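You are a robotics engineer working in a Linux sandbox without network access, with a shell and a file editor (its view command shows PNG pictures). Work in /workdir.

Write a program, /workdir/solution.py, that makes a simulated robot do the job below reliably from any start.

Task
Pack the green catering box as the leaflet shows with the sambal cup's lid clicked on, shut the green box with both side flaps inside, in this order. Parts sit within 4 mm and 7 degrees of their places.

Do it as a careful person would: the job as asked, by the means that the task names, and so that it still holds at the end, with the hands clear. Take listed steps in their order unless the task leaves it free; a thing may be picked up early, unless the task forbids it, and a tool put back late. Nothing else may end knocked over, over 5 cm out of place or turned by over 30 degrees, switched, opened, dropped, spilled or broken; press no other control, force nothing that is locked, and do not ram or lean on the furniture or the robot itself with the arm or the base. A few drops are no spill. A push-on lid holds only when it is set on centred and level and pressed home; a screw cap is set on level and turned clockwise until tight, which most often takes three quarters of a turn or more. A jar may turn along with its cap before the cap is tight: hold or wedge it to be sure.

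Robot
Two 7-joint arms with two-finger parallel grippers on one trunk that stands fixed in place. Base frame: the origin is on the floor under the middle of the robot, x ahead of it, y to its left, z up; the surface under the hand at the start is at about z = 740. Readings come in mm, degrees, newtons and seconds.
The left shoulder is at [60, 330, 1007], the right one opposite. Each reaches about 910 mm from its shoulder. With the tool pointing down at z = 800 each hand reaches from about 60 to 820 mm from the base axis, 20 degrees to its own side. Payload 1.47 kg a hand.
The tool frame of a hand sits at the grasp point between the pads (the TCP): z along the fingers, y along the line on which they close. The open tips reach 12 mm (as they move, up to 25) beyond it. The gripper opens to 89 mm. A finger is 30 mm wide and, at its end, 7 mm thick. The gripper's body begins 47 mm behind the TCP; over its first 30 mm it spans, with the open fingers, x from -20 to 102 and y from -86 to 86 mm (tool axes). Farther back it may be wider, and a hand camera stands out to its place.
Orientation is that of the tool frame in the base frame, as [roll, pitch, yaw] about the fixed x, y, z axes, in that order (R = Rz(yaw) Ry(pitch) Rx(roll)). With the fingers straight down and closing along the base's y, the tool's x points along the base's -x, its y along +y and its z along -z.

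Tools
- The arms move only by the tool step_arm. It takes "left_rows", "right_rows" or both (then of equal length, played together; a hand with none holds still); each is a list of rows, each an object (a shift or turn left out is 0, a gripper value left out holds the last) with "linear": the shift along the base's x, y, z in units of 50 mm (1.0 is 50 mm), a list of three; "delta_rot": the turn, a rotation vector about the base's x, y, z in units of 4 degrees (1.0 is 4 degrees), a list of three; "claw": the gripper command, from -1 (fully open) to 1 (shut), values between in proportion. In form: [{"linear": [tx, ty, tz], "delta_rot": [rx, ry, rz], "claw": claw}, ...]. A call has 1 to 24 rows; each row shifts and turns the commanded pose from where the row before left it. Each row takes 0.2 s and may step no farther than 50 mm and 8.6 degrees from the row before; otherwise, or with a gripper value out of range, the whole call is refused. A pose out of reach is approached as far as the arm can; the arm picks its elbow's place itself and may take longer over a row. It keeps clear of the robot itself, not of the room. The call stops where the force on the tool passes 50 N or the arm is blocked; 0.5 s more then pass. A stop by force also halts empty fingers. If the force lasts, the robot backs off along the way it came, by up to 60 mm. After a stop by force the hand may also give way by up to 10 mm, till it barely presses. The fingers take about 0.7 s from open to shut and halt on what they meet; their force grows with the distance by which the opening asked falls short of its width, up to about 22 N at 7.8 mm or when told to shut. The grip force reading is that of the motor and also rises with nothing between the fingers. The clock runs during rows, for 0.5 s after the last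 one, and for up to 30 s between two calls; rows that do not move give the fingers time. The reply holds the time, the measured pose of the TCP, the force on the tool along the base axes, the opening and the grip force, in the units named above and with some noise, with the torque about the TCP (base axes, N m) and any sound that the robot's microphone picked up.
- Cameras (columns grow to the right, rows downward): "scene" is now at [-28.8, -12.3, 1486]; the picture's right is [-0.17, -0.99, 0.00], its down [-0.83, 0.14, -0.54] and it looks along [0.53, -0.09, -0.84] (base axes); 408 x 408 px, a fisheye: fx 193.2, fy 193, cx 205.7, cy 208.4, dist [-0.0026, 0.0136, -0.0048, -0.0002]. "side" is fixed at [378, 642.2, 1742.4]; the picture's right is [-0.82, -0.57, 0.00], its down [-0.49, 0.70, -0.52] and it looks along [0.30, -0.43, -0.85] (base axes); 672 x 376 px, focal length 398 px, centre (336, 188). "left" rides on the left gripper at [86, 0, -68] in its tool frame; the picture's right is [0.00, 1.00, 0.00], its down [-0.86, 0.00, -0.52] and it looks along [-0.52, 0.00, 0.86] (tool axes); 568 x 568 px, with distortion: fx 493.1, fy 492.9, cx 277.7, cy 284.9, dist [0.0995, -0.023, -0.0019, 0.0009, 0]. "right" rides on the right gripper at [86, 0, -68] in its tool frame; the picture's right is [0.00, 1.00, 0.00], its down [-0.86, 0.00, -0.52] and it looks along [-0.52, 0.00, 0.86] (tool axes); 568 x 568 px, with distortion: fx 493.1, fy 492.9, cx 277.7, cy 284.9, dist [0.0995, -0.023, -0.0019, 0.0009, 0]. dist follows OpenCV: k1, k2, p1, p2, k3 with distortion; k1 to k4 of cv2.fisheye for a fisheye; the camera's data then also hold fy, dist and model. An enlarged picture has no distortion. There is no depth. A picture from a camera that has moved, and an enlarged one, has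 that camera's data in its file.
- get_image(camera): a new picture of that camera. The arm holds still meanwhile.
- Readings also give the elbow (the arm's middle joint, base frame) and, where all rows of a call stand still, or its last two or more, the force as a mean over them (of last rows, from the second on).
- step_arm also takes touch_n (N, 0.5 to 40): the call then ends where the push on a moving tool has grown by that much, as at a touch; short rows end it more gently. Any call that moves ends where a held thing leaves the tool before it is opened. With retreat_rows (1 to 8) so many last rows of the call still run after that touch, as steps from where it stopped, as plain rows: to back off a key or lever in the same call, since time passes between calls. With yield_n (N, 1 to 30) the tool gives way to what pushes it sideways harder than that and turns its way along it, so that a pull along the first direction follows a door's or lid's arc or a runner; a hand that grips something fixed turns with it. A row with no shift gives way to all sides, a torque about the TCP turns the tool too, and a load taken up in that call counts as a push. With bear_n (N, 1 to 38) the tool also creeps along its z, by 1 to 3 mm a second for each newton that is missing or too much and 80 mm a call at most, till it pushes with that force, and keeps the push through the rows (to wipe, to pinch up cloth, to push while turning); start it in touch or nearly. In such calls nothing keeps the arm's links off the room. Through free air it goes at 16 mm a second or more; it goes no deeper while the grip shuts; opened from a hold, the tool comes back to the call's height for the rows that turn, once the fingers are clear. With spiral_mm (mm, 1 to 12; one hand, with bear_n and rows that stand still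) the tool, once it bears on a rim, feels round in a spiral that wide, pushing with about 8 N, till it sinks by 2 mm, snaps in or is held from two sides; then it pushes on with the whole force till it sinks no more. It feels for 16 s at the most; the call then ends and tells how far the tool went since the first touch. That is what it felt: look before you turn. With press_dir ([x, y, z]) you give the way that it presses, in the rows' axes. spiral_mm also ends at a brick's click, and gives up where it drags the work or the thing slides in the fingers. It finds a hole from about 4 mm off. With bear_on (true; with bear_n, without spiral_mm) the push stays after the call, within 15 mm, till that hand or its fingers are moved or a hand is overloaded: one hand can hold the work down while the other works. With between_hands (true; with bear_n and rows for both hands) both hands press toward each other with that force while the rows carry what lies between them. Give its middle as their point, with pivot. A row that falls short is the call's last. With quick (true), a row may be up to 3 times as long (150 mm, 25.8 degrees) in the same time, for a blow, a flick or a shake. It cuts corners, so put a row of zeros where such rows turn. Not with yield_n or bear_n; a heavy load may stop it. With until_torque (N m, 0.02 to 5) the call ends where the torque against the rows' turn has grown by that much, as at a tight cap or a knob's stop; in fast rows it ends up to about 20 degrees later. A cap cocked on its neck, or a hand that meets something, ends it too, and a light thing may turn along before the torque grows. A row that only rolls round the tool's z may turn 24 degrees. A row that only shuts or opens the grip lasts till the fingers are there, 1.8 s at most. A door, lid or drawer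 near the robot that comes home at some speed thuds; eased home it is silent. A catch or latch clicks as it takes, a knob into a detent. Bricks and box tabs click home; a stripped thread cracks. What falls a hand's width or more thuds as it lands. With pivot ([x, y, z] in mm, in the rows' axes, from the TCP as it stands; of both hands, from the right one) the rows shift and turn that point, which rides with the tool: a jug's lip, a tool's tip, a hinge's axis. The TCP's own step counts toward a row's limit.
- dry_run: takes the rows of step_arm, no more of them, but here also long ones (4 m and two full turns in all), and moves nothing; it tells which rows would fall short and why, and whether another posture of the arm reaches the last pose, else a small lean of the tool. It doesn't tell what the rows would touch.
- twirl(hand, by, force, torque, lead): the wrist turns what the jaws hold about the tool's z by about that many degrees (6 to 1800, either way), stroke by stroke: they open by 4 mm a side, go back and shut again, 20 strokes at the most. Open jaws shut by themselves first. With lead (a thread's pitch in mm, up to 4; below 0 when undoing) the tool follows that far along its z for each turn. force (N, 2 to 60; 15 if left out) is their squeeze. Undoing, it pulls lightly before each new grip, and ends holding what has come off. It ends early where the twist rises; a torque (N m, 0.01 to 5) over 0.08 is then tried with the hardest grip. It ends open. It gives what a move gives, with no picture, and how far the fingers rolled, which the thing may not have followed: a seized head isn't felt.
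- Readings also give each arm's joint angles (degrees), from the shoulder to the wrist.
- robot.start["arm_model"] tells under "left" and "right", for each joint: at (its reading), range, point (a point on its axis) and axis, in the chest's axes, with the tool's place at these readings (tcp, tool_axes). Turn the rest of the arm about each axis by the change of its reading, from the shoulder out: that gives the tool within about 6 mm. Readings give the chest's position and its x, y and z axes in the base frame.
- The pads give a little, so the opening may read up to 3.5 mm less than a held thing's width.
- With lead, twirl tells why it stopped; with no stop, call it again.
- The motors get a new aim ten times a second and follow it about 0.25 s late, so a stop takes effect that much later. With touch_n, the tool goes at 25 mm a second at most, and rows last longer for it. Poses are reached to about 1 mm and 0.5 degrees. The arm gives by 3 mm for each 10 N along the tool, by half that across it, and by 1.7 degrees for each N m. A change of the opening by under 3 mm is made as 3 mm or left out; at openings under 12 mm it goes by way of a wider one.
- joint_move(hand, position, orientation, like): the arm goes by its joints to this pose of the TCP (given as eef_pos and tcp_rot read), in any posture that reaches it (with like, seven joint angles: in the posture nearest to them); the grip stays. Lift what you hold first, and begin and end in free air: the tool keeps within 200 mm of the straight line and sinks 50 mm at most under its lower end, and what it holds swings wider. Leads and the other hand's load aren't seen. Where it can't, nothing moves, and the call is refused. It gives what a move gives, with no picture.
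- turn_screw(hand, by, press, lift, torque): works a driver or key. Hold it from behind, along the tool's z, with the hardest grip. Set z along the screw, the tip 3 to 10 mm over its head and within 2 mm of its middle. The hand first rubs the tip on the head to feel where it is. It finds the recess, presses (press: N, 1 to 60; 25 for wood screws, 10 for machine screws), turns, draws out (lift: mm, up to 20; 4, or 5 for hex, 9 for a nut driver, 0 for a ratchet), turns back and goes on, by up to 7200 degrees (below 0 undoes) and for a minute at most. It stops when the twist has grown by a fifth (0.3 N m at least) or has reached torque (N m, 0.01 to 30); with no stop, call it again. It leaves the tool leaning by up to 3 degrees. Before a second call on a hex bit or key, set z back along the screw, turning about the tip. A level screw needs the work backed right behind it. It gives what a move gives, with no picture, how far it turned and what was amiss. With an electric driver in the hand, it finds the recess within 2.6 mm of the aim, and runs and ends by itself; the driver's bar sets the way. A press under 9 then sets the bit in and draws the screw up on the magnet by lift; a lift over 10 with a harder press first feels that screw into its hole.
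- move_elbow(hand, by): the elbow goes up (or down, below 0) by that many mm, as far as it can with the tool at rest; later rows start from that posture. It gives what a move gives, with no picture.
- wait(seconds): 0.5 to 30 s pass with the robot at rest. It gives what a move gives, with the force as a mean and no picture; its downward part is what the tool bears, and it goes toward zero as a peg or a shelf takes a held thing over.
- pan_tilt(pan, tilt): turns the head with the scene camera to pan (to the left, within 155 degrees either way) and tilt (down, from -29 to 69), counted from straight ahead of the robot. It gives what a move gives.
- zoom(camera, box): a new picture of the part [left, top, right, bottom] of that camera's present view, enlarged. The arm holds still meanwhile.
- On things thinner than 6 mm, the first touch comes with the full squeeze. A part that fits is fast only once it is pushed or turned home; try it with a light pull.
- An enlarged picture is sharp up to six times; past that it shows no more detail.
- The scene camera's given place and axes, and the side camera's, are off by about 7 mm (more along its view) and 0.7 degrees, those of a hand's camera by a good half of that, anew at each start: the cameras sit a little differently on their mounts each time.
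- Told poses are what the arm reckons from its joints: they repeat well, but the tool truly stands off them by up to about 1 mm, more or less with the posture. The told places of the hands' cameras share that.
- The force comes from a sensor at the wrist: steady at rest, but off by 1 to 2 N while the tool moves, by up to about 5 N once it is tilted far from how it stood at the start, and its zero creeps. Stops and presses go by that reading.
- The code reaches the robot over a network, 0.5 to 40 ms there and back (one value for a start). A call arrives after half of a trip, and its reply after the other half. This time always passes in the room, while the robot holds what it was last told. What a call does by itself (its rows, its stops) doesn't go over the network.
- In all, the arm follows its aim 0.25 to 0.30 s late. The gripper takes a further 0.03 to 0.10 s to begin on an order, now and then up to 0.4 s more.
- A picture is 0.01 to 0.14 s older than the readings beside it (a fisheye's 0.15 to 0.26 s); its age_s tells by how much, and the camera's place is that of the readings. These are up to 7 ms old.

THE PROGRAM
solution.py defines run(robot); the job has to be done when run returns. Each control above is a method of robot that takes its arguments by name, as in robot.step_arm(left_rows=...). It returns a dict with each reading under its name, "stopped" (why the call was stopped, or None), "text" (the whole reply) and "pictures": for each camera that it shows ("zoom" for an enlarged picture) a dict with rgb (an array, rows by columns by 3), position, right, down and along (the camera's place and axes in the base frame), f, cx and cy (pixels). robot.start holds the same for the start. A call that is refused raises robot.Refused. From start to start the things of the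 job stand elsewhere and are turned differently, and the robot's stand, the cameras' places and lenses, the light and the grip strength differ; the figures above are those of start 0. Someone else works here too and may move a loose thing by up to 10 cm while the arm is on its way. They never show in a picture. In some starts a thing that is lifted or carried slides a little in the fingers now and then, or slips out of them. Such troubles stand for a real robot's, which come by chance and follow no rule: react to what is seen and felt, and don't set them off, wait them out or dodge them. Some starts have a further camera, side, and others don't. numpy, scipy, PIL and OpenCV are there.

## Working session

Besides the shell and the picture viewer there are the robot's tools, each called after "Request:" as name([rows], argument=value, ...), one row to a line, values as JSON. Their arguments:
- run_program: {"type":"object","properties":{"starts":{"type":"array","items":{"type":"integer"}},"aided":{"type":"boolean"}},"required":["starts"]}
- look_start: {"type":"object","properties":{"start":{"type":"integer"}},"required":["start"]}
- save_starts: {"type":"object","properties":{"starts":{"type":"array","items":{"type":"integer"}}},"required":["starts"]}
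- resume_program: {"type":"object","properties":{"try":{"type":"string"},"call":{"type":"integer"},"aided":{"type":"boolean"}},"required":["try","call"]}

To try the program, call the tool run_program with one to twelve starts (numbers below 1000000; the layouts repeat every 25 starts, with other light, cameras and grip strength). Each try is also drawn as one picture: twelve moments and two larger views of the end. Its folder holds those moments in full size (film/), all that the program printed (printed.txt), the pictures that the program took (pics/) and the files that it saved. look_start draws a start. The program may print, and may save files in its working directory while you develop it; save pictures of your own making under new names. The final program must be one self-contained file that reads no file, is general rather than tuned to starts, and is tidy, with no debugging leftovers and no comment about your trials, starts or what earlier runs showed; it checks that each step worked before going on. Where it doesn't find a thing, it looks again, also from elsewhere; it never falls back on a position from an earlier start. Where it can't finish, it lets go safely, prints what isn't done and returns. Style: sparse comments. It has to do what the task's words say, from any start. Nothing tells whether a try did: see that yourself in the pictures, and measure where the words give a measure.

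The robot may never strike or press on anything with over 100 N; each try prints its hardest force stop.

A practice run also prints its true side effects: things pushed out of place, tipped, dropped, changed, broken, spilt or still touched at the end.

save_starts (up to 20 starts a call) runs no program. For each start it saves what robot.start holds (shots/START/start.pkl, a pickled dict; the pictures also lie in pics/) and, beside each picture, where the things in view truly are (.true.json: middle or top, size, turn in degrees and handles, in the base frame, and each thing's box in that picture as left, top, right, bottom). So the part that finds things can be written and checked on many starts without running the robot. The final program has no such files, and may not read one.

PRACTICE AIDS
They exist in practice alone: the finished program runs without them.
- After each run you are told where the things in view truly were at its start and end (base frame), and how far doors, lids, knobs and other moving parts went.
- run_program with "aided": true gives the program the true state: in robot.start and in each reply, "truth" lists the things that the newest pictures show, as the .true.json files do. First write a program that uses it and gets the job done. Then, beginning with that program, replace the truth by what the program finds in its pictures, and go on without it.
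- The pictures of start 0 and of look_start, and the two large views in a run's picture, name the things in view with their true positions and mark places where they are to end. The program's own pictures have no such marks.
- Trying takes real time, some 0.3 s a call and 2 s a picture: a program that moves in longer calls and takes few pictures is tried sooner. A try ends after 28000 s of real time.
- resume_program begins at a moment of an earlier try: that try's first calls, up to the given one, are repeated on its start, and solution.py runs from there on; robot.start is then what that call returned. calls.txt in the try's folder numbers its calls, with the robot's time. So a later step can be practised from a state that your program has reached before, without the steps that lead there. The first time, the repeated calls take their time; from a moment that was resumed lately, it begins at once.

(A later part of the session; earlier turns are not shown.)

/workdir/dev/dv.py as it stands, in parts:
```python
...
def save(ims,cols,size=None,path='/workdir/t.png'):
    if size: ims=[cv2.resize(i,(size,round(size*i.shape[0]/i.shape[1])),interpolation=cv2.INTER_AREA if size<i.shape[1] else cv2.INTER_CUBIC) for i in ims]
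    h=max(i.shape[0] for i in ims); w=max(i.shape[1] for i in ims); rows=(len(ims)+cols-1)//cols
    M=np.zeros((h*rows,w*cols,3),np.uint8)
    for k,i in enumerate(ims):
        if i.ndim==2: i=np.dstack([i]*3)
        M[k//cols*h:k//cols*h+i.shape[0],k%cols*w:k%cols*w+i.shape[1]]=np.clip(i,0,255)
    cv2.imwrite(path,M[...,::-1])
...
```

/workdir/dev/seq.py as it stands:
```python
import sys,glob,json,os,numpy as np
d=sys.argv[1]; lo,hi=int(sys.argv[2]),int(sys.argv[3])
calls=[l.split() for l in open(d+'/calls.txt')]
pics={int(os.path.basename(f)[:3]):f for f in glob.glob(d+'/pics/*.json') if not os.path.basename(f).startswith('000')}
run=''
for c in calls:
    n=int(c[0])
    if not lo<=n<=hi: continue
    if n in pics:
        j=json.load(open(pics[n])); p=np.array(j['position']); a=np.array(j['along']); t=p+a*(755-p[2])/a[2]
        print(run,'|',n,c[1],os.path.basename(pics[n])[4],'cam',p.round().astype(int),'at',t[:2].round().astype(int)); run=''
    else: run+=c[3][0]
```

View /workdir/runs/078_start170/film.png

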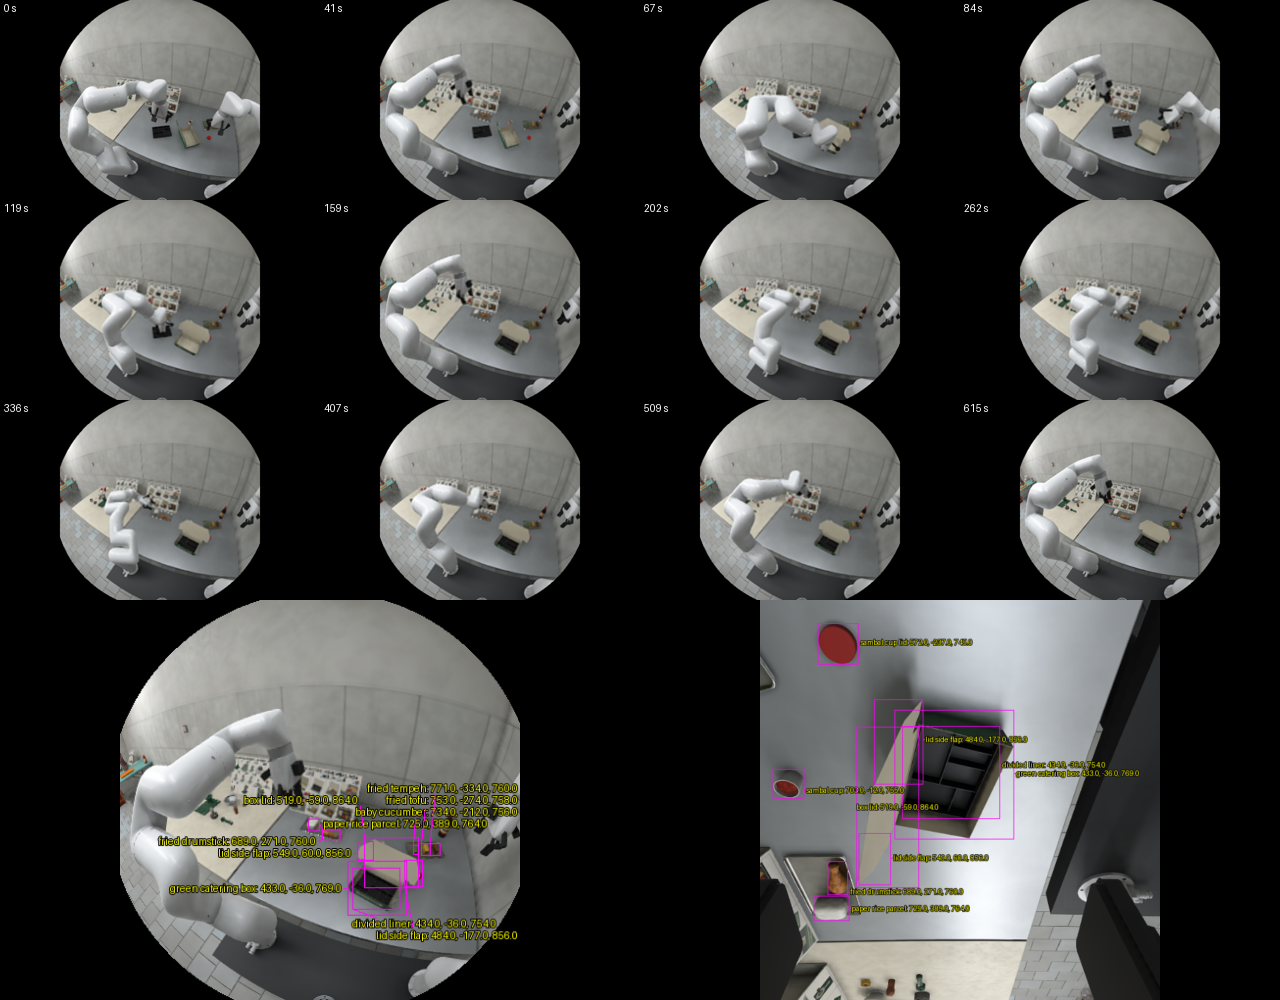

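```bash
cd /workdir; python3 dev/seq.py runs/078_start170 140 330; sed -n 150,200p runs/078_start170/calls.txt | cut -c1-200
```

```text
gsjgsgs | 147 265.9 l cam [ 450  182 1137] at [621 228]
s | 149 271.2 l cam [ 623  226 1176] at [622 227]
s | 151 272.2 l cam [671 434 998] at [683 264]
j | 153 275.1 l cam [532 359 989] at [689 268]
jgj | 157 281.9 l cam [535 202 997] at [689 274]
j | 159 291.9 l cam [ 686  270 1049] at [687 271]
gj | 162 296.4 l cam [ 423   57 1033] at [412 -43]
j | 164 308.3 l cam [ 416  -38 1049] at [416 -37]
j | 166 311.9 l cam [ 566  230 1033] at [688 274]
jg | 169 316.7 l cam [657 190 891] at [710 322]
jg | 172 320.2 l cam [656 192 868] at [702 302]
gsssj | 178 328.5 l cam [ 518  212 1137] at [687 273]
g | 180 331.4 l cam [ 687  269 1175] at [687 270]
gj | 183 335.5 l cam [671 434 998] at [684 264]
j | 185 338.3 l cam [532 359 989] at [690 267]
jj | 188 347.7 l cam [535 203 998] at [691 275]
jg | 191 362.9 l cam [ 686  271 1049] at [687 270]
g | 193 366.6 l cam [ 423   56 1033] at [412 -44]
g | 195 370.2 l cam [ 415  -38 1049] at [415 -38]
gs | 198 373.3 l cam [ 567  229 1033] at [689 273]
gs | 201 374.5 l cam [654 365 926] at [708 299]
s | 203 378.9 l cam [655 366 903] at [703 309]
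sjsgj | 209 385.8 l cam [ 520  211 1137] at [686 272]
j | 211 389.9 l cam [ 687  270 1176] at [687 272]
jg | 214 399.3 l cam [671 433 998] at [685 265]
j | 216 402.5 l cam [534 360 989] at [690 268]
jg | 219 418.7 l cam [536 203 998] at [690 275]
g | 221 422.4 l cam [ 688  270 1048] at [687 270]
gj | 224 426.1 l cam [ 423   57 1032] at [412 -44]
s | 226 433.1 l cam [ 416  -38 1048] at [416 -37]
g | 228 434.4 l cam [ 568  230 1034] at [689 274]
gs | 231 438.6 l cam [648 340 942] at [711 319]
s | 233 445.2 l cam [649 340 919] at [705 323]
sgjgjg | 240 456.1 l cam [ 519  212 1137] at [688 273]
g | 242 462.4 l cam [ 687  270 1176] at [688 270]
j | 244 465.6 l cam [ 671  433 1000] at [684 264]
j | 246 469.3 l cam [534 359 990] at [691 267]
jg | 249 484.7 l cam [536 203 999] at [691 274]
gj | 252 488.4 l cam [ 687  270 1050] at [686 270]
s | 254 494.1 l cam [ 422   56 1033] at [412 -44]
g | 256 495.3 l cam [ 415  -38 1049] at [416 -37]
g | 258 497.9 l cam [ 568  230 1034] at [690 274]
ssj | 262 506.2 l cam [642 242 942] at [706 257]
g | 264 509.1 l cam [644 246 920] at [702 258]
gjgjg | 270 522.1 l cam [ 520  212 1137] at [687 272]
j | 272 525.3 l cam [ 688  271 1175] at [687 272]
j | 274 529.0 l cam [671 434 997] at [684 264]
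jg | 277 544.5 l cam [533 359 989] at [689 267]
gj | 280 548.2 l cam [535 203 997] at [689 273]
s | 282 551.1 l cam [ 687  270 1049] at [687 270]
gs | 285 552.4 l cam [ 423   56 1033] at [412 -44]
s | 287 556.7 l cam [ 416  -38 1049] at [416 -37]
s | 289 560.6 l cam [ 567  230 1033] at [689 274]
sg | 292 564.6 l cam [657 190 890] at [710 323]
g | 294 568.7 l cam [659 191 868] at [703 302]
gjgjj | 300 580.3 l cam [ 519  211 1137] at [689 271]
jg | 303 594.2 l cam [ 688  269 1175] at [687 269]
g | 305 598.5 l cam [671 434 998] at [684 264]
g | 307 599.5 l cam [532 359 989] at [690 268]
jg | 310 603.0 l cam [535 202 998] at [689 274]
g | 312 605.6 l cam [ 687  270 1048] at [688 271]
ss | 315 608.0 l cam [ 423   56 1033] at [411 -43]
s | 317 610.2 l cam [ 415  -38 1049] at [416 -37]
s | 319 612.6 l cam [ 568  230 1034] at [689 275]
150 272.1 s step_arm
151 272.2 s get_image
152 275.0 s joint_move
153 275.1 s get_image
154 279.1 s joint_move
155 279.2 s get_image
156 281.9 s joint_move
157 281.9 s get_image
158 287.9 s joint_move
159 291.9 s joint_move
160 291.9 s get_image
161 296.4 s joint_move
162 296.4 s get_image
163 308.2 s joint_move
164 308.3 s get_image
165 311.9 s joint_move
166 311.9 s get_image
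167 315.4 s joint_move
168 315.5 s get_image
169 316.7 s step_arm
170 318.9 s joint_move
171 319.0 s get_image
172 320.2 s step_arm
173 320.2 s get_image
174 322.8 s step_arm
175 324.6 s step_arm
176 325.7 s step_arm
177 327.6 s joint_move
178 328.5 s step_arm
179 328.5 s get_image
180 331.4 s joint_move
181 331.4 s get_image
182 335.5 s joint_move
183 335.5 s get_image
184 338.2 s joint_move
185 338.3 s get_image
186 344.4 s joint_move
187 347.6 s joint_move
188 347.7 s get_image
189 351.4 s joint_move
190 351.4 s get_image
191 362.9 s joint_move
192 363.0 s get_image
193 366.6 s joint_move
194 366.6 s get_image
195 370.2 s joint_move
196 370.2 s get_image
197 371.2 s step_arm
198 373.3 s joint_move
199 373.3 s get_image
200 374.5 s step_arm
```

```bash
cd /workdir; sed -n 1,225p src/g_job.py
```

```text
# ---------------------------------------------------------------- the job

SEEN = 0.5
HOLLOW_SEEN = 0.14
TRIES = 8
PATIENCE = 2400
SLIPPED = 'left the tool'
NEAR_VIEWS = slice(2, 6)


class Job:
    def __init__(self, robot):
        self.rig, self.scene = Rig(robot), Scene()
        self.arms, self.eyes = self.rig.arms, Eyes(self.rig, self.scene)
        self.overview, self.lost = [], []

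    # ------------------------------------------------------------ getting about

    def obstacles(self, arm):
        return self.scene.obstacles() + carried(arm.other.pose, hand_blocks(OPEN) + arm.other.burden)

    def follow(self, paths, **options):
        """Plays the arms' paths. Where a load is said to have slipped but is still there, it goes on."""
        while True:
            stopped = self.rig.play({arm: np.array([arm.pose, *poses]) for arm, poses in paths.items()}, **options)
            if not stopped or SLIPPED not in stopped:
                return stopped
            for arm in paths:
                self.check_load(arm)
            row = np.argmin(sum(np.array([apart(pose, arm.pose) + 4 * norm(turn_between(pose, arm.pose)) for pose in poses])
                                for arm, poses in paths.items()))
            paths = {arm: poses[row:] for arm, poses in paths.items()}

    def step(self, arm, *stops, step=40.0, **options):
        self.unhindered(self.follow({arm: arm.path([arm.pose, *stops], step)[1:]}, **options))

    def unhindered(self, stopped):
        if stopped:
            raise Trouble(stopped)

    def settle(self, arm, goal):
        for _ in range(3):
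            if apart(arm.pose, goal) > 0.45:
                self.step(arm, goal)

    def swing(self, arm, goal):
        self.unhindered(arm.swing(goal, arm.solve(goal)[0][0]))

    def straighten(self, arm):
        """Turns the elbow back upright, in steps so small that the tool stays where it is."""
        pose, joints = arm.pose, arm.read('joint angles')[None]
        for swivel in np.linspace(joints[0, 2], 0, int(abs(joints[0, 2]) + 17) // 13)[1:]:
            joints[0, 2] = swivel
            joints = arm.converge(joints, pose[None], 10)[0]
            if arm.swing(pose, joints[0]):
                self.check_load(arm)

    def lead(self, arm, *stops):
        """Goes through the stops in straight lines, with the elbow kept up."""
        poses = arm.path([arm.pose, *stops], 28 if arm.load else 40)[1:]
        while len(poses):
            self.straighten(arm)
            rows = arm.steady_rows(poses)
            self.unhindered(self.follow({arm: poses[:rows]}))
            poses = poses[rows:]
        self.straighten(arm)

    def travel(self, arm, *goals, alone=True):
        """Goes to the first of the goals that can be reached: with a load low and level, without one by the joints."""
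        if alone:
            self.park(arm.other)
        obstacles, body = self.obstacles(arm), hand_blocks(arm.width) + arm.burden
        for (margin, spare), goal in itertools.product(((10, 0), (4, -4)), np.array(goals)[arm.solve(goals)[1]][:4]):
            if not arm.load and can_swing(arm, goal, obstacles):
                return self.swing(arm, goal)
            stops = route(arm, arm.pose, goal, body, obstacles, self.scene.at.get('box', shift(450)) if arm.load else None, margin, spare)
            if stops and arm.load:
                return self.lead(arm, *stops)
            while stops:
                k = next((k for k in reversed(range(len(stops))) if can_swing(arm, stops[k], obstacles)), None)
                self.lead(arm, stops[0]) if k is None else self.swing(arm, stops[k])
                stops = stops[(k or 0) + 1:]
            if stops is not None:
                return None
        if arm.load or not alone or apart(arm.pose, arm.rest) < 20:
            if arm.pose[2, 3] > TABLE + 330 or not arm.solve(raised(arm.pose, 40), -25)[1][0]:
                raise Trouble(f'the {arm.name} hand has no free way')
            self.step(arm, raised(arm.pose, 40), step=20, touch_n=5)
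            return self.travel(arm, *goals, alone=alone)
        self.park(arm)
        return self.travel(arm, *goals)

    def park(self, arm):
        if apart(arm.pose, arm.rest) > 20:
            self.travel(arm, arm.rest, alone=False)

    def back_off(self, arm):
        height = TABLE + HOVER + 45 - arm.pose[2, 3]
        if height > 5:
            self.step(arm, raised(arm.pose, height), step=20)

    def creep(self, arm, depth, idle, done, steps=25):
        """Goes down by depth a step, or up, without dragging sideways, until done(force) holds."""
        start = arm.pose
        for _ in range(steps):
            force = arm.force - idle
            if done(force[2]):
                return True
            self.step(arm, shift(*0.1 * force[:2], arm.pose[2, 3] - start[2, 3] - depth) @ start)
        return False

    # ------------------------------------------------------------ looking

    def middle(self, name):
        return middle(name, self.scene.at[name])

    def look(self, arm, point, distance=300, slant=0, turn=0, screens=()):
        """A picture of a point from about that side, past the screens if that can be done."""
        tries = itertools.product((0, 50, 110), (0, 8, -8, 16, -16, 26, -26, -45), (0, 25, -25, 50, -50, 80, -80))
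        poses = np.array([viewpoint(point, distance + d, arm.azimuth(point) + turn + t, slant + s)
                          for d, s, t in sorted(tries, key=lambda k: k[0] / 4 + 2 * abs(k[1]) + abs(k[2]) / 3)])
        obstacles = self.scene.obstacles()
        poses = [pose for pose in poses[arm.solve(poses, SPARE, obstacles)[1]] if clearance(carried(pose, hand_blocks(OPEN)), obstacles, 40) > 30]
        if not poses:
            raise OutOfSight(f'the {arm.name} camera cannot get there')
        self.travel(arm, *sorted(poses, key=lambda pose: hidden(screens, np.array([point]), (pose @ MOUNT)[:3, 3])[0]))
        if arm.width < OPEN - 5:
            arm.grip(OPEN)
        return self.eyes.snap(arm)

    def survey(self):
        """Looks over the table, the far side first: that draws the elbows in, away from the wall."""
        left, right = self.arms
        views = self.overview = []
        stations = [(arm, viewpoint([x, arm.side * y, TABLE], 500, 0, slant))
                    for x, y, slant in ((690, 280, 3), (590, 280, 12), (420, 250, 0)) for arm in self.arms]
        for arm, pose in stations + [(left, viewpoint([450, 0, TABLE], 500, -30)), (right, viewpoint([720, 0, TABLE], 480, 25, 5))]:
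            if len(views) >= len(stations):
                self.swing(arm.other, arm.other.rest)
            self.swing(arm, pose)
            views.append(self.eyes.snap(arm))
        self.eyes.balance(views)
        self.eyes.calibrate(views[NEAR_VIEWS], {})
        for _ in range(2):
            for name in THINGS:
                if name not in self.scene.at:
                    self.accept(name, self.eyes.search(name, views)[0], 0.6)
            self.eyes.calibrate(views[NEAR_VIEWS], {name: views for name in self.scene.at if name != 'rice'})
        for name in THINGS:
            if name not in self.scene.at:
                self.hunt(name, np.array([560, 0, TABLE]))
        self.scene.dishes = [block((-72, 72), (-72, 72), (-4, 8), self.scene.at[name]) for name in FOODS]
        self.rig.wall = min(NEAREST_WALL, *(pose[1, 3] - 110 for pose in self.scene.at.values()))

    def free_arm(self, point):
        """The empty hand that is best placed to look at a point."""
        return min(self.arms, key=lambda arm: 1e4 * bool(arm.load) - arm.side * point[1] + 0.15 * norm(arm.pose[:3, 3] - point))

    def hunt(self, name, around):
        """Looks for a thing from ever more places, beginning at around."""
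        spots = [np.array([x, y, TABLE]) for x in (400, 570, 740) for y in range(-450, 451, 180)]
        spots.sort(key=lambda spot: norm(spot - around))
        views, allowed, best = [], np.ones(GRID.shape[:2], bool), NO_FIT
        screens = carried(self.scene.at['box'], self.scene.shape('box')) if name != 'box' and 'box' in self.scene.at else []
        for spot, slant in [(around, 25), (around, 0)] + list(zip(spots, itertools.cycle((0, 25)))):
            with contextlib.suppress(Trouble):
                views.append(self.look(self.free_arm(spot), [*spot[:2], TABLE + 15], 420, slant, 0, screens))
            if len(views) < 2:
                continue
            near = norm(GRID - around[:2]) < 90 * len(views)
            fit = self.eyes.search(name, views, [np.eye(4)] + LYING.get(name, []) * (name == 'cup'), allowed=allowed & near)[0]
            if fit.agreement > 0.2 or len(views) == 2:
                point = middle(name, fit.pose) if fit.agreement > 0.2 else around
                allowed &= norm(GRID - point[:2]) > 25
                best = max(best, self.examine(name, point, screens), key=lambda fit: fit.agreement)
            if self.accept(name, best, 0.65 - 0.01 * len(views), hinges=name == 'box'):
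                return
        raise Trouble(f'the {name} was not found')

    def examine(self, name, point, screens):
        """Looks closely, from several sides, at what may be the thing."""
        arm, views = self.free_arm(point), []
        for slant, turn in ((35, -80), (38, 0), (35, 80), (0, 0)):
            with contextlib.suppress(Trouble):
                views.append(self.look(arm, point, 460 if name == 'box' else 240 + SIZE[name][0] / 2, slant, turn, screens))
        fit = self.eyes.locate_box(views, point) if name == 'box' else self.eyes.locate(name, views, point)
        if fit.agreement < 0.4:
            return fit
        if name == 'cap' and max(self.eyes.hollow_up(views, fit.pose), default=0) > HOLLOW_SEEN:
            return fit._replace(pose=fit.pose @ shift(z=10) @ ry(180))
        return fit._replace(pose=self.eyes.top_side(name, views, fit.pose))

    def accept(self, name, fit, enough=SEEN, hinges=False):
        if fit.agreement > enough:
            self.scene.move(name, fit.pose)
            self.scene.hinges = fit.hinges if hinges else self.scene.hinges
            self.lost = [other for other in self.lost if other != name]
        return fit.agreement > enough

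    def update(self, name, views, *bounds, enough=SEEN):
        """Corrects the belief about a thing; False if the views do not show it there."""
        return self.accept(name, self.eyes.fit(name, views, self.scene.at[name], *bounds), enough)

    def miss(self, name, complaint='is not where it was'):
        self.lost.append(name)
        return Trouble(f'the {name} {complaint}')

    def register(self, view):
        """Brings the box and all that is in it into line with a near view."""
        return self.accept('box', self.eyes.fit('box', [view], self.scene.at['box'], NEARBY, riders=self.scene.contents()), 0.35)

    def look_into_box(self):
        point = self.middle('box') - (20, 0, 0)
        arm = min(self.arms, key=lambda arm: 1e4 * bool(arm.load) + norm(arm.pose[:3, 3] - point))
        return [self.look(arm, point, 280, slant, turn * arm.side) for slant, turn in ((20, -25), (0, 30))]

    def inspect(self):
        """Takes stock of the box and of what is in it."""
        views, at = self.look_into_box(), self.scene.at
        if not self.update('box', views):
            raise self.miss('box')
        for view in views:
            view.tool = at['box'] @ inv(self.eyes.fit('box', [view], at['box'], NEARBY).pose) @ view.tool
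```

```bash
cd /workdir; python3 - <<'E'
from PIL import Image, ImageDraw
d='runs/078_start170/pics/'
ns=[134,138,147,159,166,169,172,201,203,231,233,264]
W=Image.new('RGB',(4*380,3*380))
for i,n in enumerate(ns):
    im=Image.open(d+f'{n}_left.png').convert('RGB').resize((380,380)); ImageDraw.Draw(im).text((4,4),str(n),fill='yellow'); W.paste(im,(i%4*380,i//4*380))
W.save('/tmp/m.png')
E
sed -n 400,640p src/g_job.py
```

```text
        inward = across * np.sign(across @ (self.scene.at['box'] - goal)[:3, 3]) if in_box else across
        stopped = None
        for aside, short in ((0, 4), (1.5, 4), (-1.5, 4), (3, 4), (0, 8)) if in_box else ((0, 20),):
            target = shift(*aside * inward) @ goal
            if stopped:
                self.step(arm, raised(arm.pose, 6), raised(target, arm.pose[2, 3] + 6 - goal[2, 3]))
            stopped = self.follow({arm: arm.path([arm.pose, target], 10)[1:]}, touch_n=5)
            if apart(arm.pose, target) < short:
                return
        raise Trouble(stopped or f'the {arm.load.name} cannot be brought down there')

    def click(self, arm, goal):
        """Hooks the tilted cap over the cup's rim, draws the cup in under it, levels it and presses it home."""
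        def held(frame, x, z, tilt=12):
            return frame @ shift(x + 20, 0, z) @ ry(tilt) @ shift(-20) @ inv(frame) @ goal

        def merit(frame):
            gap = room_for_hand(held(frame, 4.5, 1), arm.width, self.scene.obstacles('cup'))
            return 3 * min(gap, 2) + 50 * arm.solve(held(frame, 4.5, 1))[1][0] - frame[:2, 0] @ offset

        offset, seat = self.scene.remedy('cup')[0], shift(*(goal @ arm.load.pose)[:3, 3])
        frame = max((seat @ rz(bearing(goal[:3, 1]) + turn) for turn in (90, -90)), key=merit)
        self.step(arm, held(frame, 4.5, 14), held(frame, 4.5, 6), step=10)
        idle = arm.force
        if not self.creep(arm, 1, idle, lambda force: force > 1.2, 12):
            raise Trouble('the cap does not meet the cup')
        z = arm.pose[2, 3] - held(frame, 4.5, 0)[2, 3] + 1.5
        self.step(arm, held(frame, 4.5, z))
        self.unhindered(self.follow({arm: [held(frame, x, z) for x in np.linspace(4.5, -0.3, 5)[1:]]
                                     + [held(frame, -0.3 - k / 2, z - k / 2, 12 - 12 * k) for k in np.linspace(0, 1, 6)]}))
        if arm.force[2] - idle[2] > 1.5:
            raise Trouble('the cap does not go over the rim')
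        self.settle(arm, shift(*offset, z - 0.5) @ goal)
        self.press_home(arm, idle, 19)

    def press_home(self, arm, idle, most):
        self.rig.heard = ''
        self.creep(arm, 1.5, idle, lambda force: force > most or 'snap' in self.rig.heard)
        self.creep(arm, -2, idle, lambda force: force < 2.5)
        self.scene.clicked = 'snap' in self.rig.heard

    def plan(self, name, goal):
        if name in ('box', 'liner') or self.scene.stands(name):
            return best_transfer(self.arms, self.scene, name, goal) or best_transfer(self.arms, self.scene, name, goal, 3)
        return None

    def move(self, name, way, spot):
        self.take(name, way)
        self.bring(way.arm, spot)
        self.put(way.arm, spot)

    def carry(self, name, spot=None):
        """Takes a thing to its place, or else to a spot on the table; if need be, by way of other spots."""
        goal = self.scene.target(name) if spot is None else spot
        for _ in range(5):
            way = self.plan(name, goal)
            if way:
                return self.move(name, way, spot)
            if not (self.set_aside(name, goal) or self.rescue(name) or self.uncover(name)):
                break
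        raise self.miss(name, 'is out of reach')

    def set_aside(self, name, goal=None, reserved=()):
        """Puts a thing on a free spot, from where it can go to its goal; False if there is none."""
        found = []
        if name in ('box', 'liner') or self.scene.stands(name) and can_pick(self.arms, self.scene, name):
            for spot in side_spots(self.scene, name, reserved)[:150]:
                way = best_transfer(self.arms, self.scene, name, spot)
                onward = way and (goal is None or best_transfer(self.arms, self.scene.after(name, spot), name, goal))
                if onward:
                    found.append((way.cost + (goal is not None and onward.cost) + 2 * len(found), len(found), way, spot))
                    if min(found)[0] < 15 + 6 * len(found):
                        break
        if found:
            self.move(name, *min(found)[2:])
        return bool(found)

    def rescue(self, name):
        """Gets a thing that has tipped over, or lies in a tight place, upright onto the free table; False if it cannot."""
        plan = righting(self.arms, self.scene, name)
        if plan:
            (self.move if len(plan) == 2 else self.turn_over)(name, *plan)
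            self.hunt(name, self.middle(name))
        return bool(plan)

    def uncover(self, name):
        """Draws the box away from a thing that lies too close to it to be gripped; False if that is of no use."""
        close = name != 'box' and not self.scene.inside(name) and apart(self.scene.at[name], self.scene.at['box']) < 280
        drawn = close and (self.drag_box(lambda scene: scene.stands(name) and can_pick(self.arms, scene, name))
                           or self.drag_box(lambda scene: righting(self.arms, scene, name)))
        if drawn:
            self.hunt(name, self.middle(name))
        return drawn

    def drag_box(self, wanted):
        plan = drag_plan(self.arms, self.scene, wanted)
        if plan:
            (way, spot), arm = plan, plan[0].arm
            self.take('box', way)
            hold, self.scene.at['box'], arm.load = arm.load.pose, arm.load.origin, None
            try:
                self.step(arm, spot @ inv(hold), step=6)
            finally:
                self.scene.move('box', shift(*(arm.pose @ hold)[:2, 3], TABLE) @ rz(yaw_of(arm.pose @ hold)))
                arm.grip(way.grip.approach)
                self.back_off(arm)
            self.look_round_box()
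        return bool(plan)

    def turn_over(self, name, first, passed, second, spot):
        """One hand holds the thing out, and the other takes it from the far side and sets it down."""
        giver, taker = first.arm, second.arm
        self.take(name, first)
        self.lift(giver)
        for pose in passed:
            self.travel(giver, hover(pose, first.grasp))
        self.check_load(giver)
        goal = giver.pose @ giver.load.pose @ second.grasp
        taker.grip(second.grip.approach)
        self.travel(taker, goal @ shift(z=-70), alone=False)
        try:
            self.step(taker, goal, step=10, touch_n=5)
            if not self.close_on(taker, name, second.grip):
                raise Trouble(f'the {name} did not go from hand to hand')
            giver.load, taker.load = None, giver.load._replace(pose=inv(second.grasp), origin=spot, way=second)
        finally:
            empty = taker if giver.load else giver
            empty.grip(second.grip.approach)
            self.step(empty, empty.pose @ shift(z=-70), step=20)
        self.bring(taker, spot)
        self.put(taker, spot)

    def nudge(self, name):
        """Takes a thing that is nearly in its place, and shifts it there."""
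        ways = transfers(self.arms, self.scene, name, self.scene.target(name), 1)
        if ways:
            self.take(name, ways[0])
            self.settle(ways[0].arm, raised(self.aim(ways[0].arm, None), 1.5))
            self.put(ways[0].arm)
        return bool(ways)

    def rest_fingers(self, name):
        """Brings the shut fingers down to just above a thing in the box. Returns the arm, if one can."""
        way = finger_rest(self.arms, self.scene, name)
        if not way:
            return None
        arm, pose = way
        arm.grip(0)
        self.travel(arm, raised(pose, TABLE + HOVER + 10 - pose[2, 3] + tip(0)))
        if not self.follow({arm: arm.path([arm.pose, raised(pose, 5)], 10)[1:]}, touch_n=2):
            self.settle(arm, raised(pose, 5))
        return arm

    def lift_fingers(self, arm):
        self.step(arm, raised(arm.pose, 6), raised(arm.pose, 60), step=20)

    def slide(self, name):
        """Rests the shut fingers lightly on a thing in the box, and draws it to its place."""
        arm = self.rest_fingers(name)
        if arm:
            if self.creep(arm, 0.9, arm.force, lambda force: force > (1.2 if name == 'tofu' else 2), 14):
                (offset, turn), centre = self.scene.remedy(name), shift(*self.middle(name))
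                self.unhindered(self.follow({arm: [shift(*k * offset) @ centre @ rz(k * turn) @ inv(centre) @ arm.pose
                                                   for k in np.linspace(0, 1, 6)[1:]]}))
            self.lift_fingers(arm)
        return bool(arm)

    def press_cap(self):
        """Presses on the middle of a cap that lies on the cup but has not clicked."""
        arm = self.rest_fingers('cap')
        if arm:
            self.press_home(arm, arm.force, 30)
            self.lift_fingers(arm)

    def insist(self, action):
        """Repeats an action until it works, taking stock anew after each mishap."""
        for attempt in range(TRIES):
            try:
                if attempt:
                    self.recover()
                return action()
            except Trouble as trouble:
                if attempt == TRIES - 1 or self.rig.state['time'] > PATIENCE:
                    raise
                print(f'Trying again: {trouble}')

    def unload(self, arm):
        """Puts a load back where it came from, or else sets it down on whatever lies below."""
        with contextlib.suppress(Trouble):
            if arm.load and arm.load.way.out is UP:
                self.bring(arm, arm.load.origin)
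                self.put(arm, arm.load.origin)
        if arm.load:
            name, pose, grip = arm.load.name, arm.pose @ arm.load.pose, arm.load.way.grip
            self.follow({arm: arm.path([arm.pose, raised(arm.pose, TABLE - pose[2, 3])], 15)[1:]}, touch_n=3)
            self.scene.move(name, arm.pose @ arm.load.pose)
            self.lost.append(name)
            arm.grip(grip.approach)
            arm.load = None
            self.back_off(arm)

    def recover(self):
        for arm in self.arms:
            self.back_off(arm)
        for arm in self.arms:
            self.unload(arm)
        for name in sorted(set(self.lost), key=lambda name: (name != 'box', self.lost.index(name))):
            self.hunt(name, self.middle(name))
        if self.scene.contents() and self.scene.hinges[0] > 85 and max(self.scene.hinges[1:]) < 20:
            self.inspect()
        if self.lost:
            raise Trouble(f'the {self.lost[0]} is not where it was')

    # ------------------------------------------------------------ the steps

    def set_box(self):
        """Stands the box where both hands can shut it."""
        choices = []
        for spot, in_way in itertools.islice(box_spots(self.arms, self.scene), 5):
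            if spot is self.scene.at['box'] or transfers(self.arms, self.scene, 'box', spot, enough=1) or in_way:
                hard = 0 if in_way else hard_things(self.arms, self.scene, spot)
                choices.append((hard + 1.5 * len(in_way), len(choices), spot, in_way))
                if not hard:
                    break
        if not choices:
            raise Trouble('there is no room for the box')
        spot, in_way = min(choices)[2:]
        stays = spot is self.scene.at['box']
        for name in in_way:
            if not self.set_aside(name, reserved=box_room(spot, self.scene.hinges[0])):
                self.rescue(name)
                raise Trouble(f'the {name} is in the way of the box')
        if not stays:
            self.carry('box', spot)

    def measure_box(self):
        """Looks at the box from all round with both hands, which also tells better how their cameras sit."""
        lid, views = self.scene.hinges[0], self.look_round_box()
        if self.scene.hinges[0] > lid + 6:
            self.set_box()
            views = self.look_round_box()
```

View /tmp/m.png

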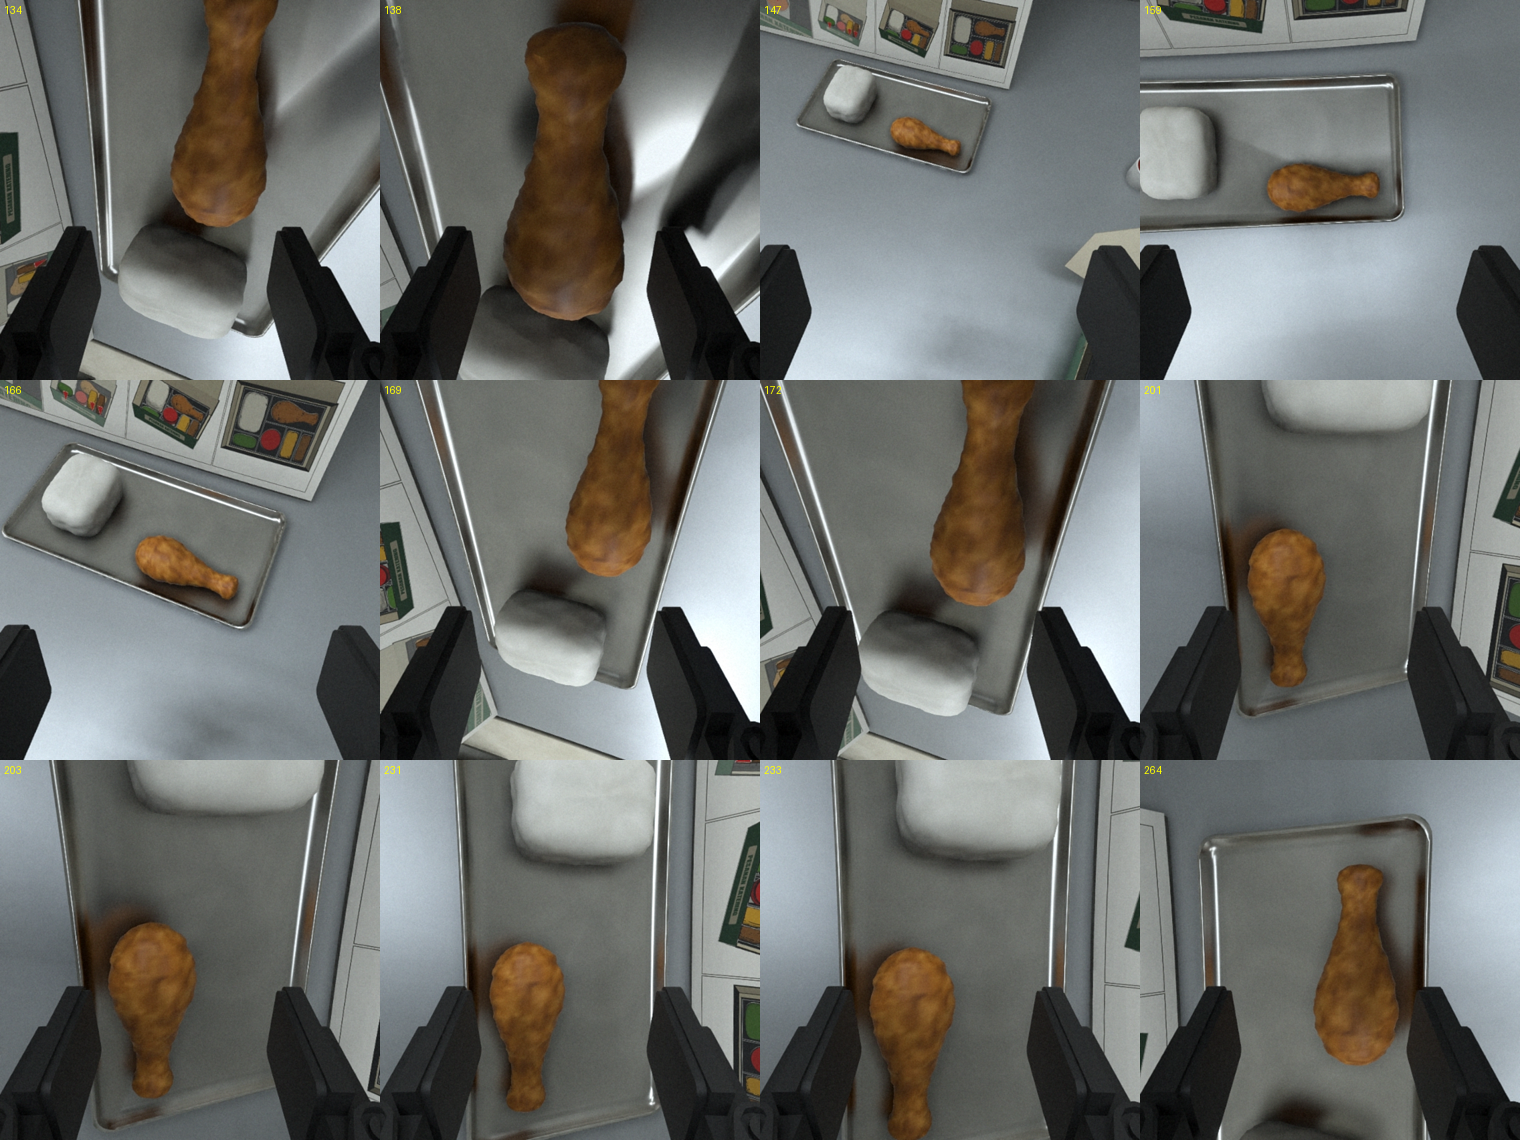

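```bash
cd /workdir; sed -n 60,202p src/c_things.py; sed -n 640,830p src/g_job.py
```

```text
        return [block((-x, x), (-y, y), (0, 3))] + [
            block((min(a[0], b[0]) - 1, max(a[0], b[0]) + 1), (min(a[1], b[1]) - 1, max(a[1], b[1]) + 1), (0, top))
            for a, b, top in WALLS]
    if name in ROUND:
        return [block((-0.96 * x, 0.96 * x), (-0.4 * x, 0.4 * x), (0, z), rz(a)) for a in (0, 45, 90, 135)]
    if name == 'drumstick':
        return [block((-x + 3, 2), (-y + 2, y - 2), (0, z - 3)), block((2, x), (-11, 11), (3, z - 6))]
    return [block((-x + 1, x - 1), (-y + 1, y - 1), (0, z - 2))]


def alike(name):
    """The turns about the vertical that leave a thing looking the same."""
    step = 30 if name in ROUND else 360 if name in ('box', 'liner', 'drumstick') else 180
    return np.array([rz(angle) for angle in range(0, 360, step)])


class Scene:
    """Where the things are believed to be, and the angles of the box's lid and flaps."""

    def __init__(self):
        self.at, self.trodden, self.dishes, self.failed, self.fallen = {}, [], [], [], set()
        self.hinges, self.clicked = np.array([LID_AT_REST, 0, 0]), False

    def after(self, name, pose):
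        """The scene as it would be with a thing at another pose."""
        then = copy.deepcopy(self)
        then.move(name, pose)
        return then

    def shape(self, name):
        return box_blocks(*self.hinges) if name == 'box' else solid(name)

    def blocks(self, *without):
        return [b for name, pose in self.at.items() if name not in without for b in carried(pose, self.shape(name))]

    def obstacles(self, *without):
        """The things, the table, the trunk, and what lies behind the things, where the leaflet and the bottle stand."""
        room = [block((0, 1200), (-900, 900), (TABLE - 50, TABLE)), block((-200, 150), (-200, 200), (0, 1600))]
        for y in range(-600, 601, 200):
            back = max([780] + [spot[0] + 50 for spot in self.trodden if abs(spot[1] - y) < 220])
            room.append(block((0, 200), (-100, 100), (0, 310), shift(back, y, TABLE) @ ry(30)))
        return self.blocks(*without) + room

    def inside(self, name):
        if name == 'box' or not {'box', name} <= self.at.keys():
            return False
        return (np.abs(middle(name, inv(self.at['box']) @ self.at[name])[:2]) < RIM[:2]).all()

    def stands(self, name):
        return tilt_of(self.at[name]) < 1 and self.at[name][2, 3] < TABLE + (30 if name == 'cap' else 6)

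    def contents(self):
        return [name for name in ORDER if self.inside(name)]

    def move(self, name, pose):
        if name == 'box':
            self.at.update({rider: pose @ inv(self.at[name]) @ self.at[rider] for rider in self.contents()})
        if name == 'cap' and self.clicked:
            self.at['cup'] = pose @ inv(shift(*PLACE['cap'][1]))
        self.at[name] = pose
        self.trodden.append(pose[:2, 3])

    def target(self, name):
        parent, spot = PLACE[name]
        base = self.target('cup') if name == 'cap' and self.clicked else self.at[parent]
        return shift(*base[:3, 3]) @ rz(yaw_of(self.at['box' if parent == 'box' else 'liner'])) @ shift(*spot)

    def error(self, name):
        """How far a thing is from its place, in mm and in degrees."""
        pose, target = self.at[name], self.target(name)
        turn = tilt_of(pose) if name in ROUND else norm(turn_between(pose @ alike(name), target)).min()
        return np.array([norm(middle(name, pose) - middle(name, target)), turn])

    def remedy(self, name):
        """The shift and the turn that bring a thing to its place, counted half from the liner and half from the box."""
        pose, ideal = self.at[name], self.after('liner', self.target('liner'))
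        turns = turn_between(pose @ alike(name), self.target(name))[:, 2]
        return ((self.target(name) + ideal.target(name)) / 2 - pose)[:2, 3], min(turns, key=abs) * (name in FOODS)

    def floors(self, name, point):
        """The heights of what may lie under a thing at that point."""
        if name != 'liner' and self.after(name, shift(*point)).inside(name):
            return [TABLE + (4 if self.inside('liner') else 1)]
        away = min((norm((dish[:3, 3] - point)[:2]) for dish, _ in self.dishes), default=0 if name in FOODS else np.inf)
        return [floor for floor, likely in ((TABLE, away > 40), (TABLE + 4, away < 100)) if likely]

    @property
    def capped(self):
        return self.clicked or self.inside('cap') and self.error('cap')[0] < 5

    def packed(self, name):
        if name == 'cup' and self.clicked:
            return True
        return self.inside(name) and (self.error(name) < (16 if name in ROUND else 10, 12)).all() and (name != 'cap' or self.clicked)


# ---------------------------------------------------------------- how each thing is held

def pinch(point, heading, lean, width, depth=0.0, roll=0.0):
    """The tool's pose when the pads' lowest corner reaches depth past point."""
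    corner = np.interp(abs(lean), [0, 20], [15.5, 5])
    ahead = np.sign(lean) * (15.5 * np.cos(np.radians(lean)) - corner)
    above = 15.5 * abs(np.sin(np.radians(lean))) - depth
    return shift(*point) @ rz(heading) @ rx(roll) @ shift(ahead, 0, above) @ downward(0, lean) @ shift(z=-tip(width))


Grip = collections.namedtuple('Grip', 'width approach squeeze release drop')
GRIP = {'box': Grip(0.4, 24, 0, 14, shift(0, 0, 0.5)),
        'liner': Grip(2, 18, 0, 12, shift(0, 0, 0.5)),
        'rice': Grip(52, 72, 50, 57, shift(0, 1, 8)),
        'drumstick': Grip(39, 60, 36.5, 43, shift(1, -2, 14) @ rz(-2)),
        'cup': Grip(39.6, 60, 36, 45, shift(-0.8, 0, 0.5)),
        'cap': Grip(44.6, 62, 37, 49, shift(0, 0, 0.5)),
        'tofu': Grip(23.5, 44, 25.8, 28, shift(0, 0, 10)),
        'tempeh': Grip(20, 40, 17.5, 23.5, shift(0, 0, 10)),
        'cucumber': Grip(24.8, 44, 22.5, 28, shift(0, 1.5, 14))}
LEANS = (0, 12, 20, 26, 32, 38, -12, -20)
HOVER = 72.0


@functools.cache
def grasps(name):
    """Ways to hold a thing, as the tool's poses in the thing's frame, and how much each is disliked."""
    if name == 'box':
        ways = [((s * 101.5, -10, 35), h, 0, 11 * s * np.sign(h)) for s in (1, -1) for h in (-90, 90)]
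        ways += [((x, -66.5, 35), h, 0, 7 if h == 0 else -7) for x in (0, -45, 45) for h in (0, 180)]
    elif name == 'liner':
        ways = [((x, y, 8), h, 0, 0) for x, y in ((0, 8.2), (-55, -23.6), (62, 58.8), (-60, 58.8)) for h in (0, 180)]
        ways += [((x, y, 8), h, 0, 0) for x, y in ((-23.7, 31), (26.3, -22), (59, -22)) for h in (90, -90)]
    elif name == 'drumstick':
        ways = [((-20, 0, 14.3), h, 5, 19 if h == 0 else -19) for h in (0, 180)]
    else:
        height = {'rice': 17, 'cup': 15, 'cap': 1.5, 'tofu': 14.5, 'tempeh': 19, 'cucumber': 11.5}[name]
        headings = range(0, 360, 30) if name in ROUND else (0, 180) if name == 'cucumber' else (90, -90)
        ways = [((0, 0, height), h, 0, 0) for h in headings]
    poses = [pinch(point, h, lean, GRIP[name].width, depth, roll) for point, h, depth, roll in ways for lean in LEANS]
    return np.array(poses), np.array([abs(lean) + 12 * (lean < 0) + 0.1 * norm(w[0][:2]) for w in ways for lean in LEANS])


def fork(side, angle, fold, width=7.0, back=0.0, aside=0.0, out=0.0):
    """The tool's pose, in the box's frame, when the fingers straddle a flap from above."""
    return (flap_frame(side, angle, fold) @ shift((30 + out) * side, -74 - back, -aside) @ rx(-90) @ rz(90 + 90 * side)
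            @ shift(z=-tip(width)))
            views = self.look_round_box()
        still = [name for name in ('liner', 'cap', 'cup', 'tofu', 'drumstick')
                 if self.eyes.fit(name, self.overview, self.scene.at[name], NEARBY).agreement > SEEN]
        self.eyes.calibrate(views + self.overview[NEAR_VIEWS], {'box': views, **{name: self.overview for name in still}})

    def correct(self, name):
        """Sets right a thing that sits off its place in the box; False if there is nothing to be done."""
        shifted, turned = self.scene.error(name)
        if name == 'liner':
            return self.scene.contents() == [name] and (shifted > 1.6 or turned > 1.2) and self.nudge(name)
        if name in FOODS and turned > 4.5 and self.nudge(name):
            return True
        offset, turn = self.scene.remedy(name)
        return name != 'cup' and (norm(offset) > 1.7 or abs(turn) > 3.5) and self.slide(name)

    def pack(self, name):
        """Puts a thing in its place, and sees that all in the box sits well."""
        due = ORDER[:ORDER.index(name) + 1]
        for thing in due:
            if not self.scene.packed(thing):
                self.carry(thing)
                self.inspect()
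                if thing == 'cap' and self.scene.capped and not self.scene.clicked:
                    self.press_cap()
                    self.inspect()
        for attempt in range(4):
            for thing in due:
                if thing in self.lost or not self.scene.packed(thing):
                    raise Trouble(f'the {thing} is not in its place')
            if attempt == 3 or not [thing for thing in due if self.correct(thing)]:
                break
            self.inspect()

    def fold_flap(self, arm):
        """Straddles a flap with the fingers and turns it in."""
        scene, hinge = self.scene, 1 + (arm.side < 0)
        box, lid, fold = scene.at['box'], scene.hinges[0], scene.hinges[hinge]
        arm.grip(34)
        self.travel(arm, *(box @ fork(-arm.side, lid, fold, 34, back, out=out) for back, out in ((70, 0), (35, 45))), alone=False)
        fit = self.eyes.fit('box', [self.eyes.snap(arm)], box, NEARBY)
        if fit.shown > 0.15 and fit.agreement < 0.3:
            raise self.miss('box')
        self.step(arm, box @ fork(-arm.side, lid, fold, 34), step=20, touch_n=4)
        arm.grip(7)
        self.unhindered(self.follow({arm: [box @ fork(-arm.side, lid, f) for f in np.linspace(fold, FOLDED, 15)]}))
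        scene.hinges[hinge] = FOLDED

    def tuck_in(self):
        """Folds both flaps and lowers the lid until they are inside the box."""
        (left, right), box, lid = self.arms, self.scene.at['box'], self.scene.hinges[0]
        for arm in self.arms:
            self.park(arm)
        try:
            self.fold_flap(left)
            left.grip(12)
            self.step(left, box @ fork(-1, lid, FOLDED, 12, aside=4.25))
            self.fold_flap(right)
            idle = right.force
            right.grip(0)
            if right.read('finger_force') < 10:
                right.grip(12)
                right.grip(0)
            if right.width < 0.15 or not self.creep(right, 1, idle, lambda force: force > 5, 8):
                raise Trouble('the flap is not between the fingers')
            angle, lower = lid, 0.0
            for angles in np.linspace(lid, HALF_SHUT, 21)[1:].reshape(5, 4):  # the pinching hand keeps the box down on the table
                sunk = (box @ fork(1, angle, FOLDED))[2, 3] - right.pose[2, 3] + lower
                self.unhindered(self.follow({left: [box @ fork(-1, a, FOLDED, 12, aside=4.25) for a in angles],
                                             right: [raised(box, -sunk) @ fork(1, a, FOLDED) for a in angles]}))
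                self.scene.hinges[0] = angle = angles[-1]
                lower = np.clip((6 + idle[2] - right.force[2]) / 3, -1.5, 1.5)
        finally:
            self.unfork()

    def unfork(self):
        """Draws both hands off the flaps."""
        box, lid = self.scene.at['box'], self.scene.hinges[0]
        for arm in self.arms:
            if apart(arm.pose, arm.rest) > 20 and arm.width < 14:
                arm.grip(14)
        self.scene.hinges[1:] = np.minimum(self.scene.hinges[1:], 92 if lid < ALMOST_IN else SPRUNG)
        for arm in self.arms:
            if apart(arm.pose, arm.rest) > 20:
                clear = arm.pose @ shift(z=-80)
                self.step(arm, clear, *[box @ lid_frame(a) @ inv(box @ lid_frame(lid)) @ clear
                                        for a in np.linspace(lid, max(lid, 85), 3)[1:]], step=20)
                self.park(arm)

    def meet_lid(self, start, end):
        """Brings the shut fingers up to the lid; returns the arm and its way along the lid's arc."""
        box, fingers = self.scene.at['box'], pinch((0, 15.5 * np.sign(start - end), 0), 90, 0, 0)
        way = [box @ shift(*apply(lid_frame(a), (0, -125, 0))) @ fingers for a in np.linspace(start, end, 18)]
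        arm = max(self.arms[::-1], key=lambda arm: arm.solve(way, SPARE)[1].sum())
        arm.grip(0)
        self.travel(arm, way[0])
        return arm, way[1:]

    def bend_lid(self, angle):
        """Pushes the lid about upright; from behind a little too far, since it springs back."""
        lid = self.scene.hinges[0]
        arm, way = self.meet_lid(*((lid + 22, angle - 10) if lid > angle else (lid - 22, angle)))
        self.unhindered(self.follow({arm: way + way[:10:-1]}))
        self.scene.hinges[0] = angle
        self.step(arm, raised(arm.pose, 70))

    def press_lid(self):
        arm, way = self.meet_lid(70, 2)
        idle = arm.force
        self.unhindered(self.follow({arm: way}))
        self.creep(arm, 1.5, idle, lambda force: force > 3, 8)
        self.scene.hinges[:] = 0, 97, 97
        self.back_off(arm)

    def tucked(self):
        """Whether the lid is well down, and a look past each end of the box shows no flap outside."""
        box, lid = self.scene.at['box'], self.scene.hinges[0]
        for arm in self.arms if lid < ALMOST_IN else ():
            spots = apply(box @ flap_frame(-arm.side, lid, SPRUNG), corners((-20 * arm.side, -32 * arm.side), (-25, -45, -65), (0,)))
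            view = self.look(arm, spots.mean(0))
            eye = view.camera[:3, 3]
            clear = ~hidden(carried(box, box_blocks(lid, FOLDED, FOLDED)), 2 * spots - eye, eye)
            if (likeness('box', view.colour(view.project(spots)))[clear] > 0.5).sum() > 2:
                return False
        return lid < ALMOST_IN

    def shut(self):
        scene = self.scene
        self.look_round_box()
        if not can_fork(self.arms, scene.at['box'], LID_AT_REST) and scene.hinges[0] >= 85:
            self.drag_box(lambda then: True)
        lid = scene.hinges[0]
        if 55 < lid < 85 and not self.tucked() or lid > LID_AT_REST and not can_fork(self.arms, scene.at['box'], lid):
            self.bend_lid(100)
            self.look_round_box()
        if scene.hinges[0] >= 85:
            self.tuck_in()
            self.look_round_box()
        if not self.tucked():
            raise Trouble('the flaps are not both inside')
        self.press_lid()
        self.look_round_box()
        if scene.hinges[0] > 4:
            raise Trouble('the lid stands open')

    def withdraw(self):
        """Lets go of whatever is held, and takes both hands clear."""
        for action, arm in itertools.product((self.back_off, self.unload, self.park), self.arms):
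            with contextlib.suppress(Trouble):
                action(arm)


def run(robot):
    job = Job(robot)
    steps = {'find the things': job.survey, 'stand the box ready': job.set_box, 'measure the box': job.measure_box,
             **{f'pack the {name}': functools.partial(job.pack, name) for name in ORDER}, 'shut the box': job.shut}
    try:
        for title in list(steps):
            job.insist(steps[title])
            del steps[title]
        print('The box is packed and shut.')
    except Trouble as trouble:
        print(f'Giving up: {trouble}. Not done: {", ".join(steps)}.')
    job.withdraw()
```

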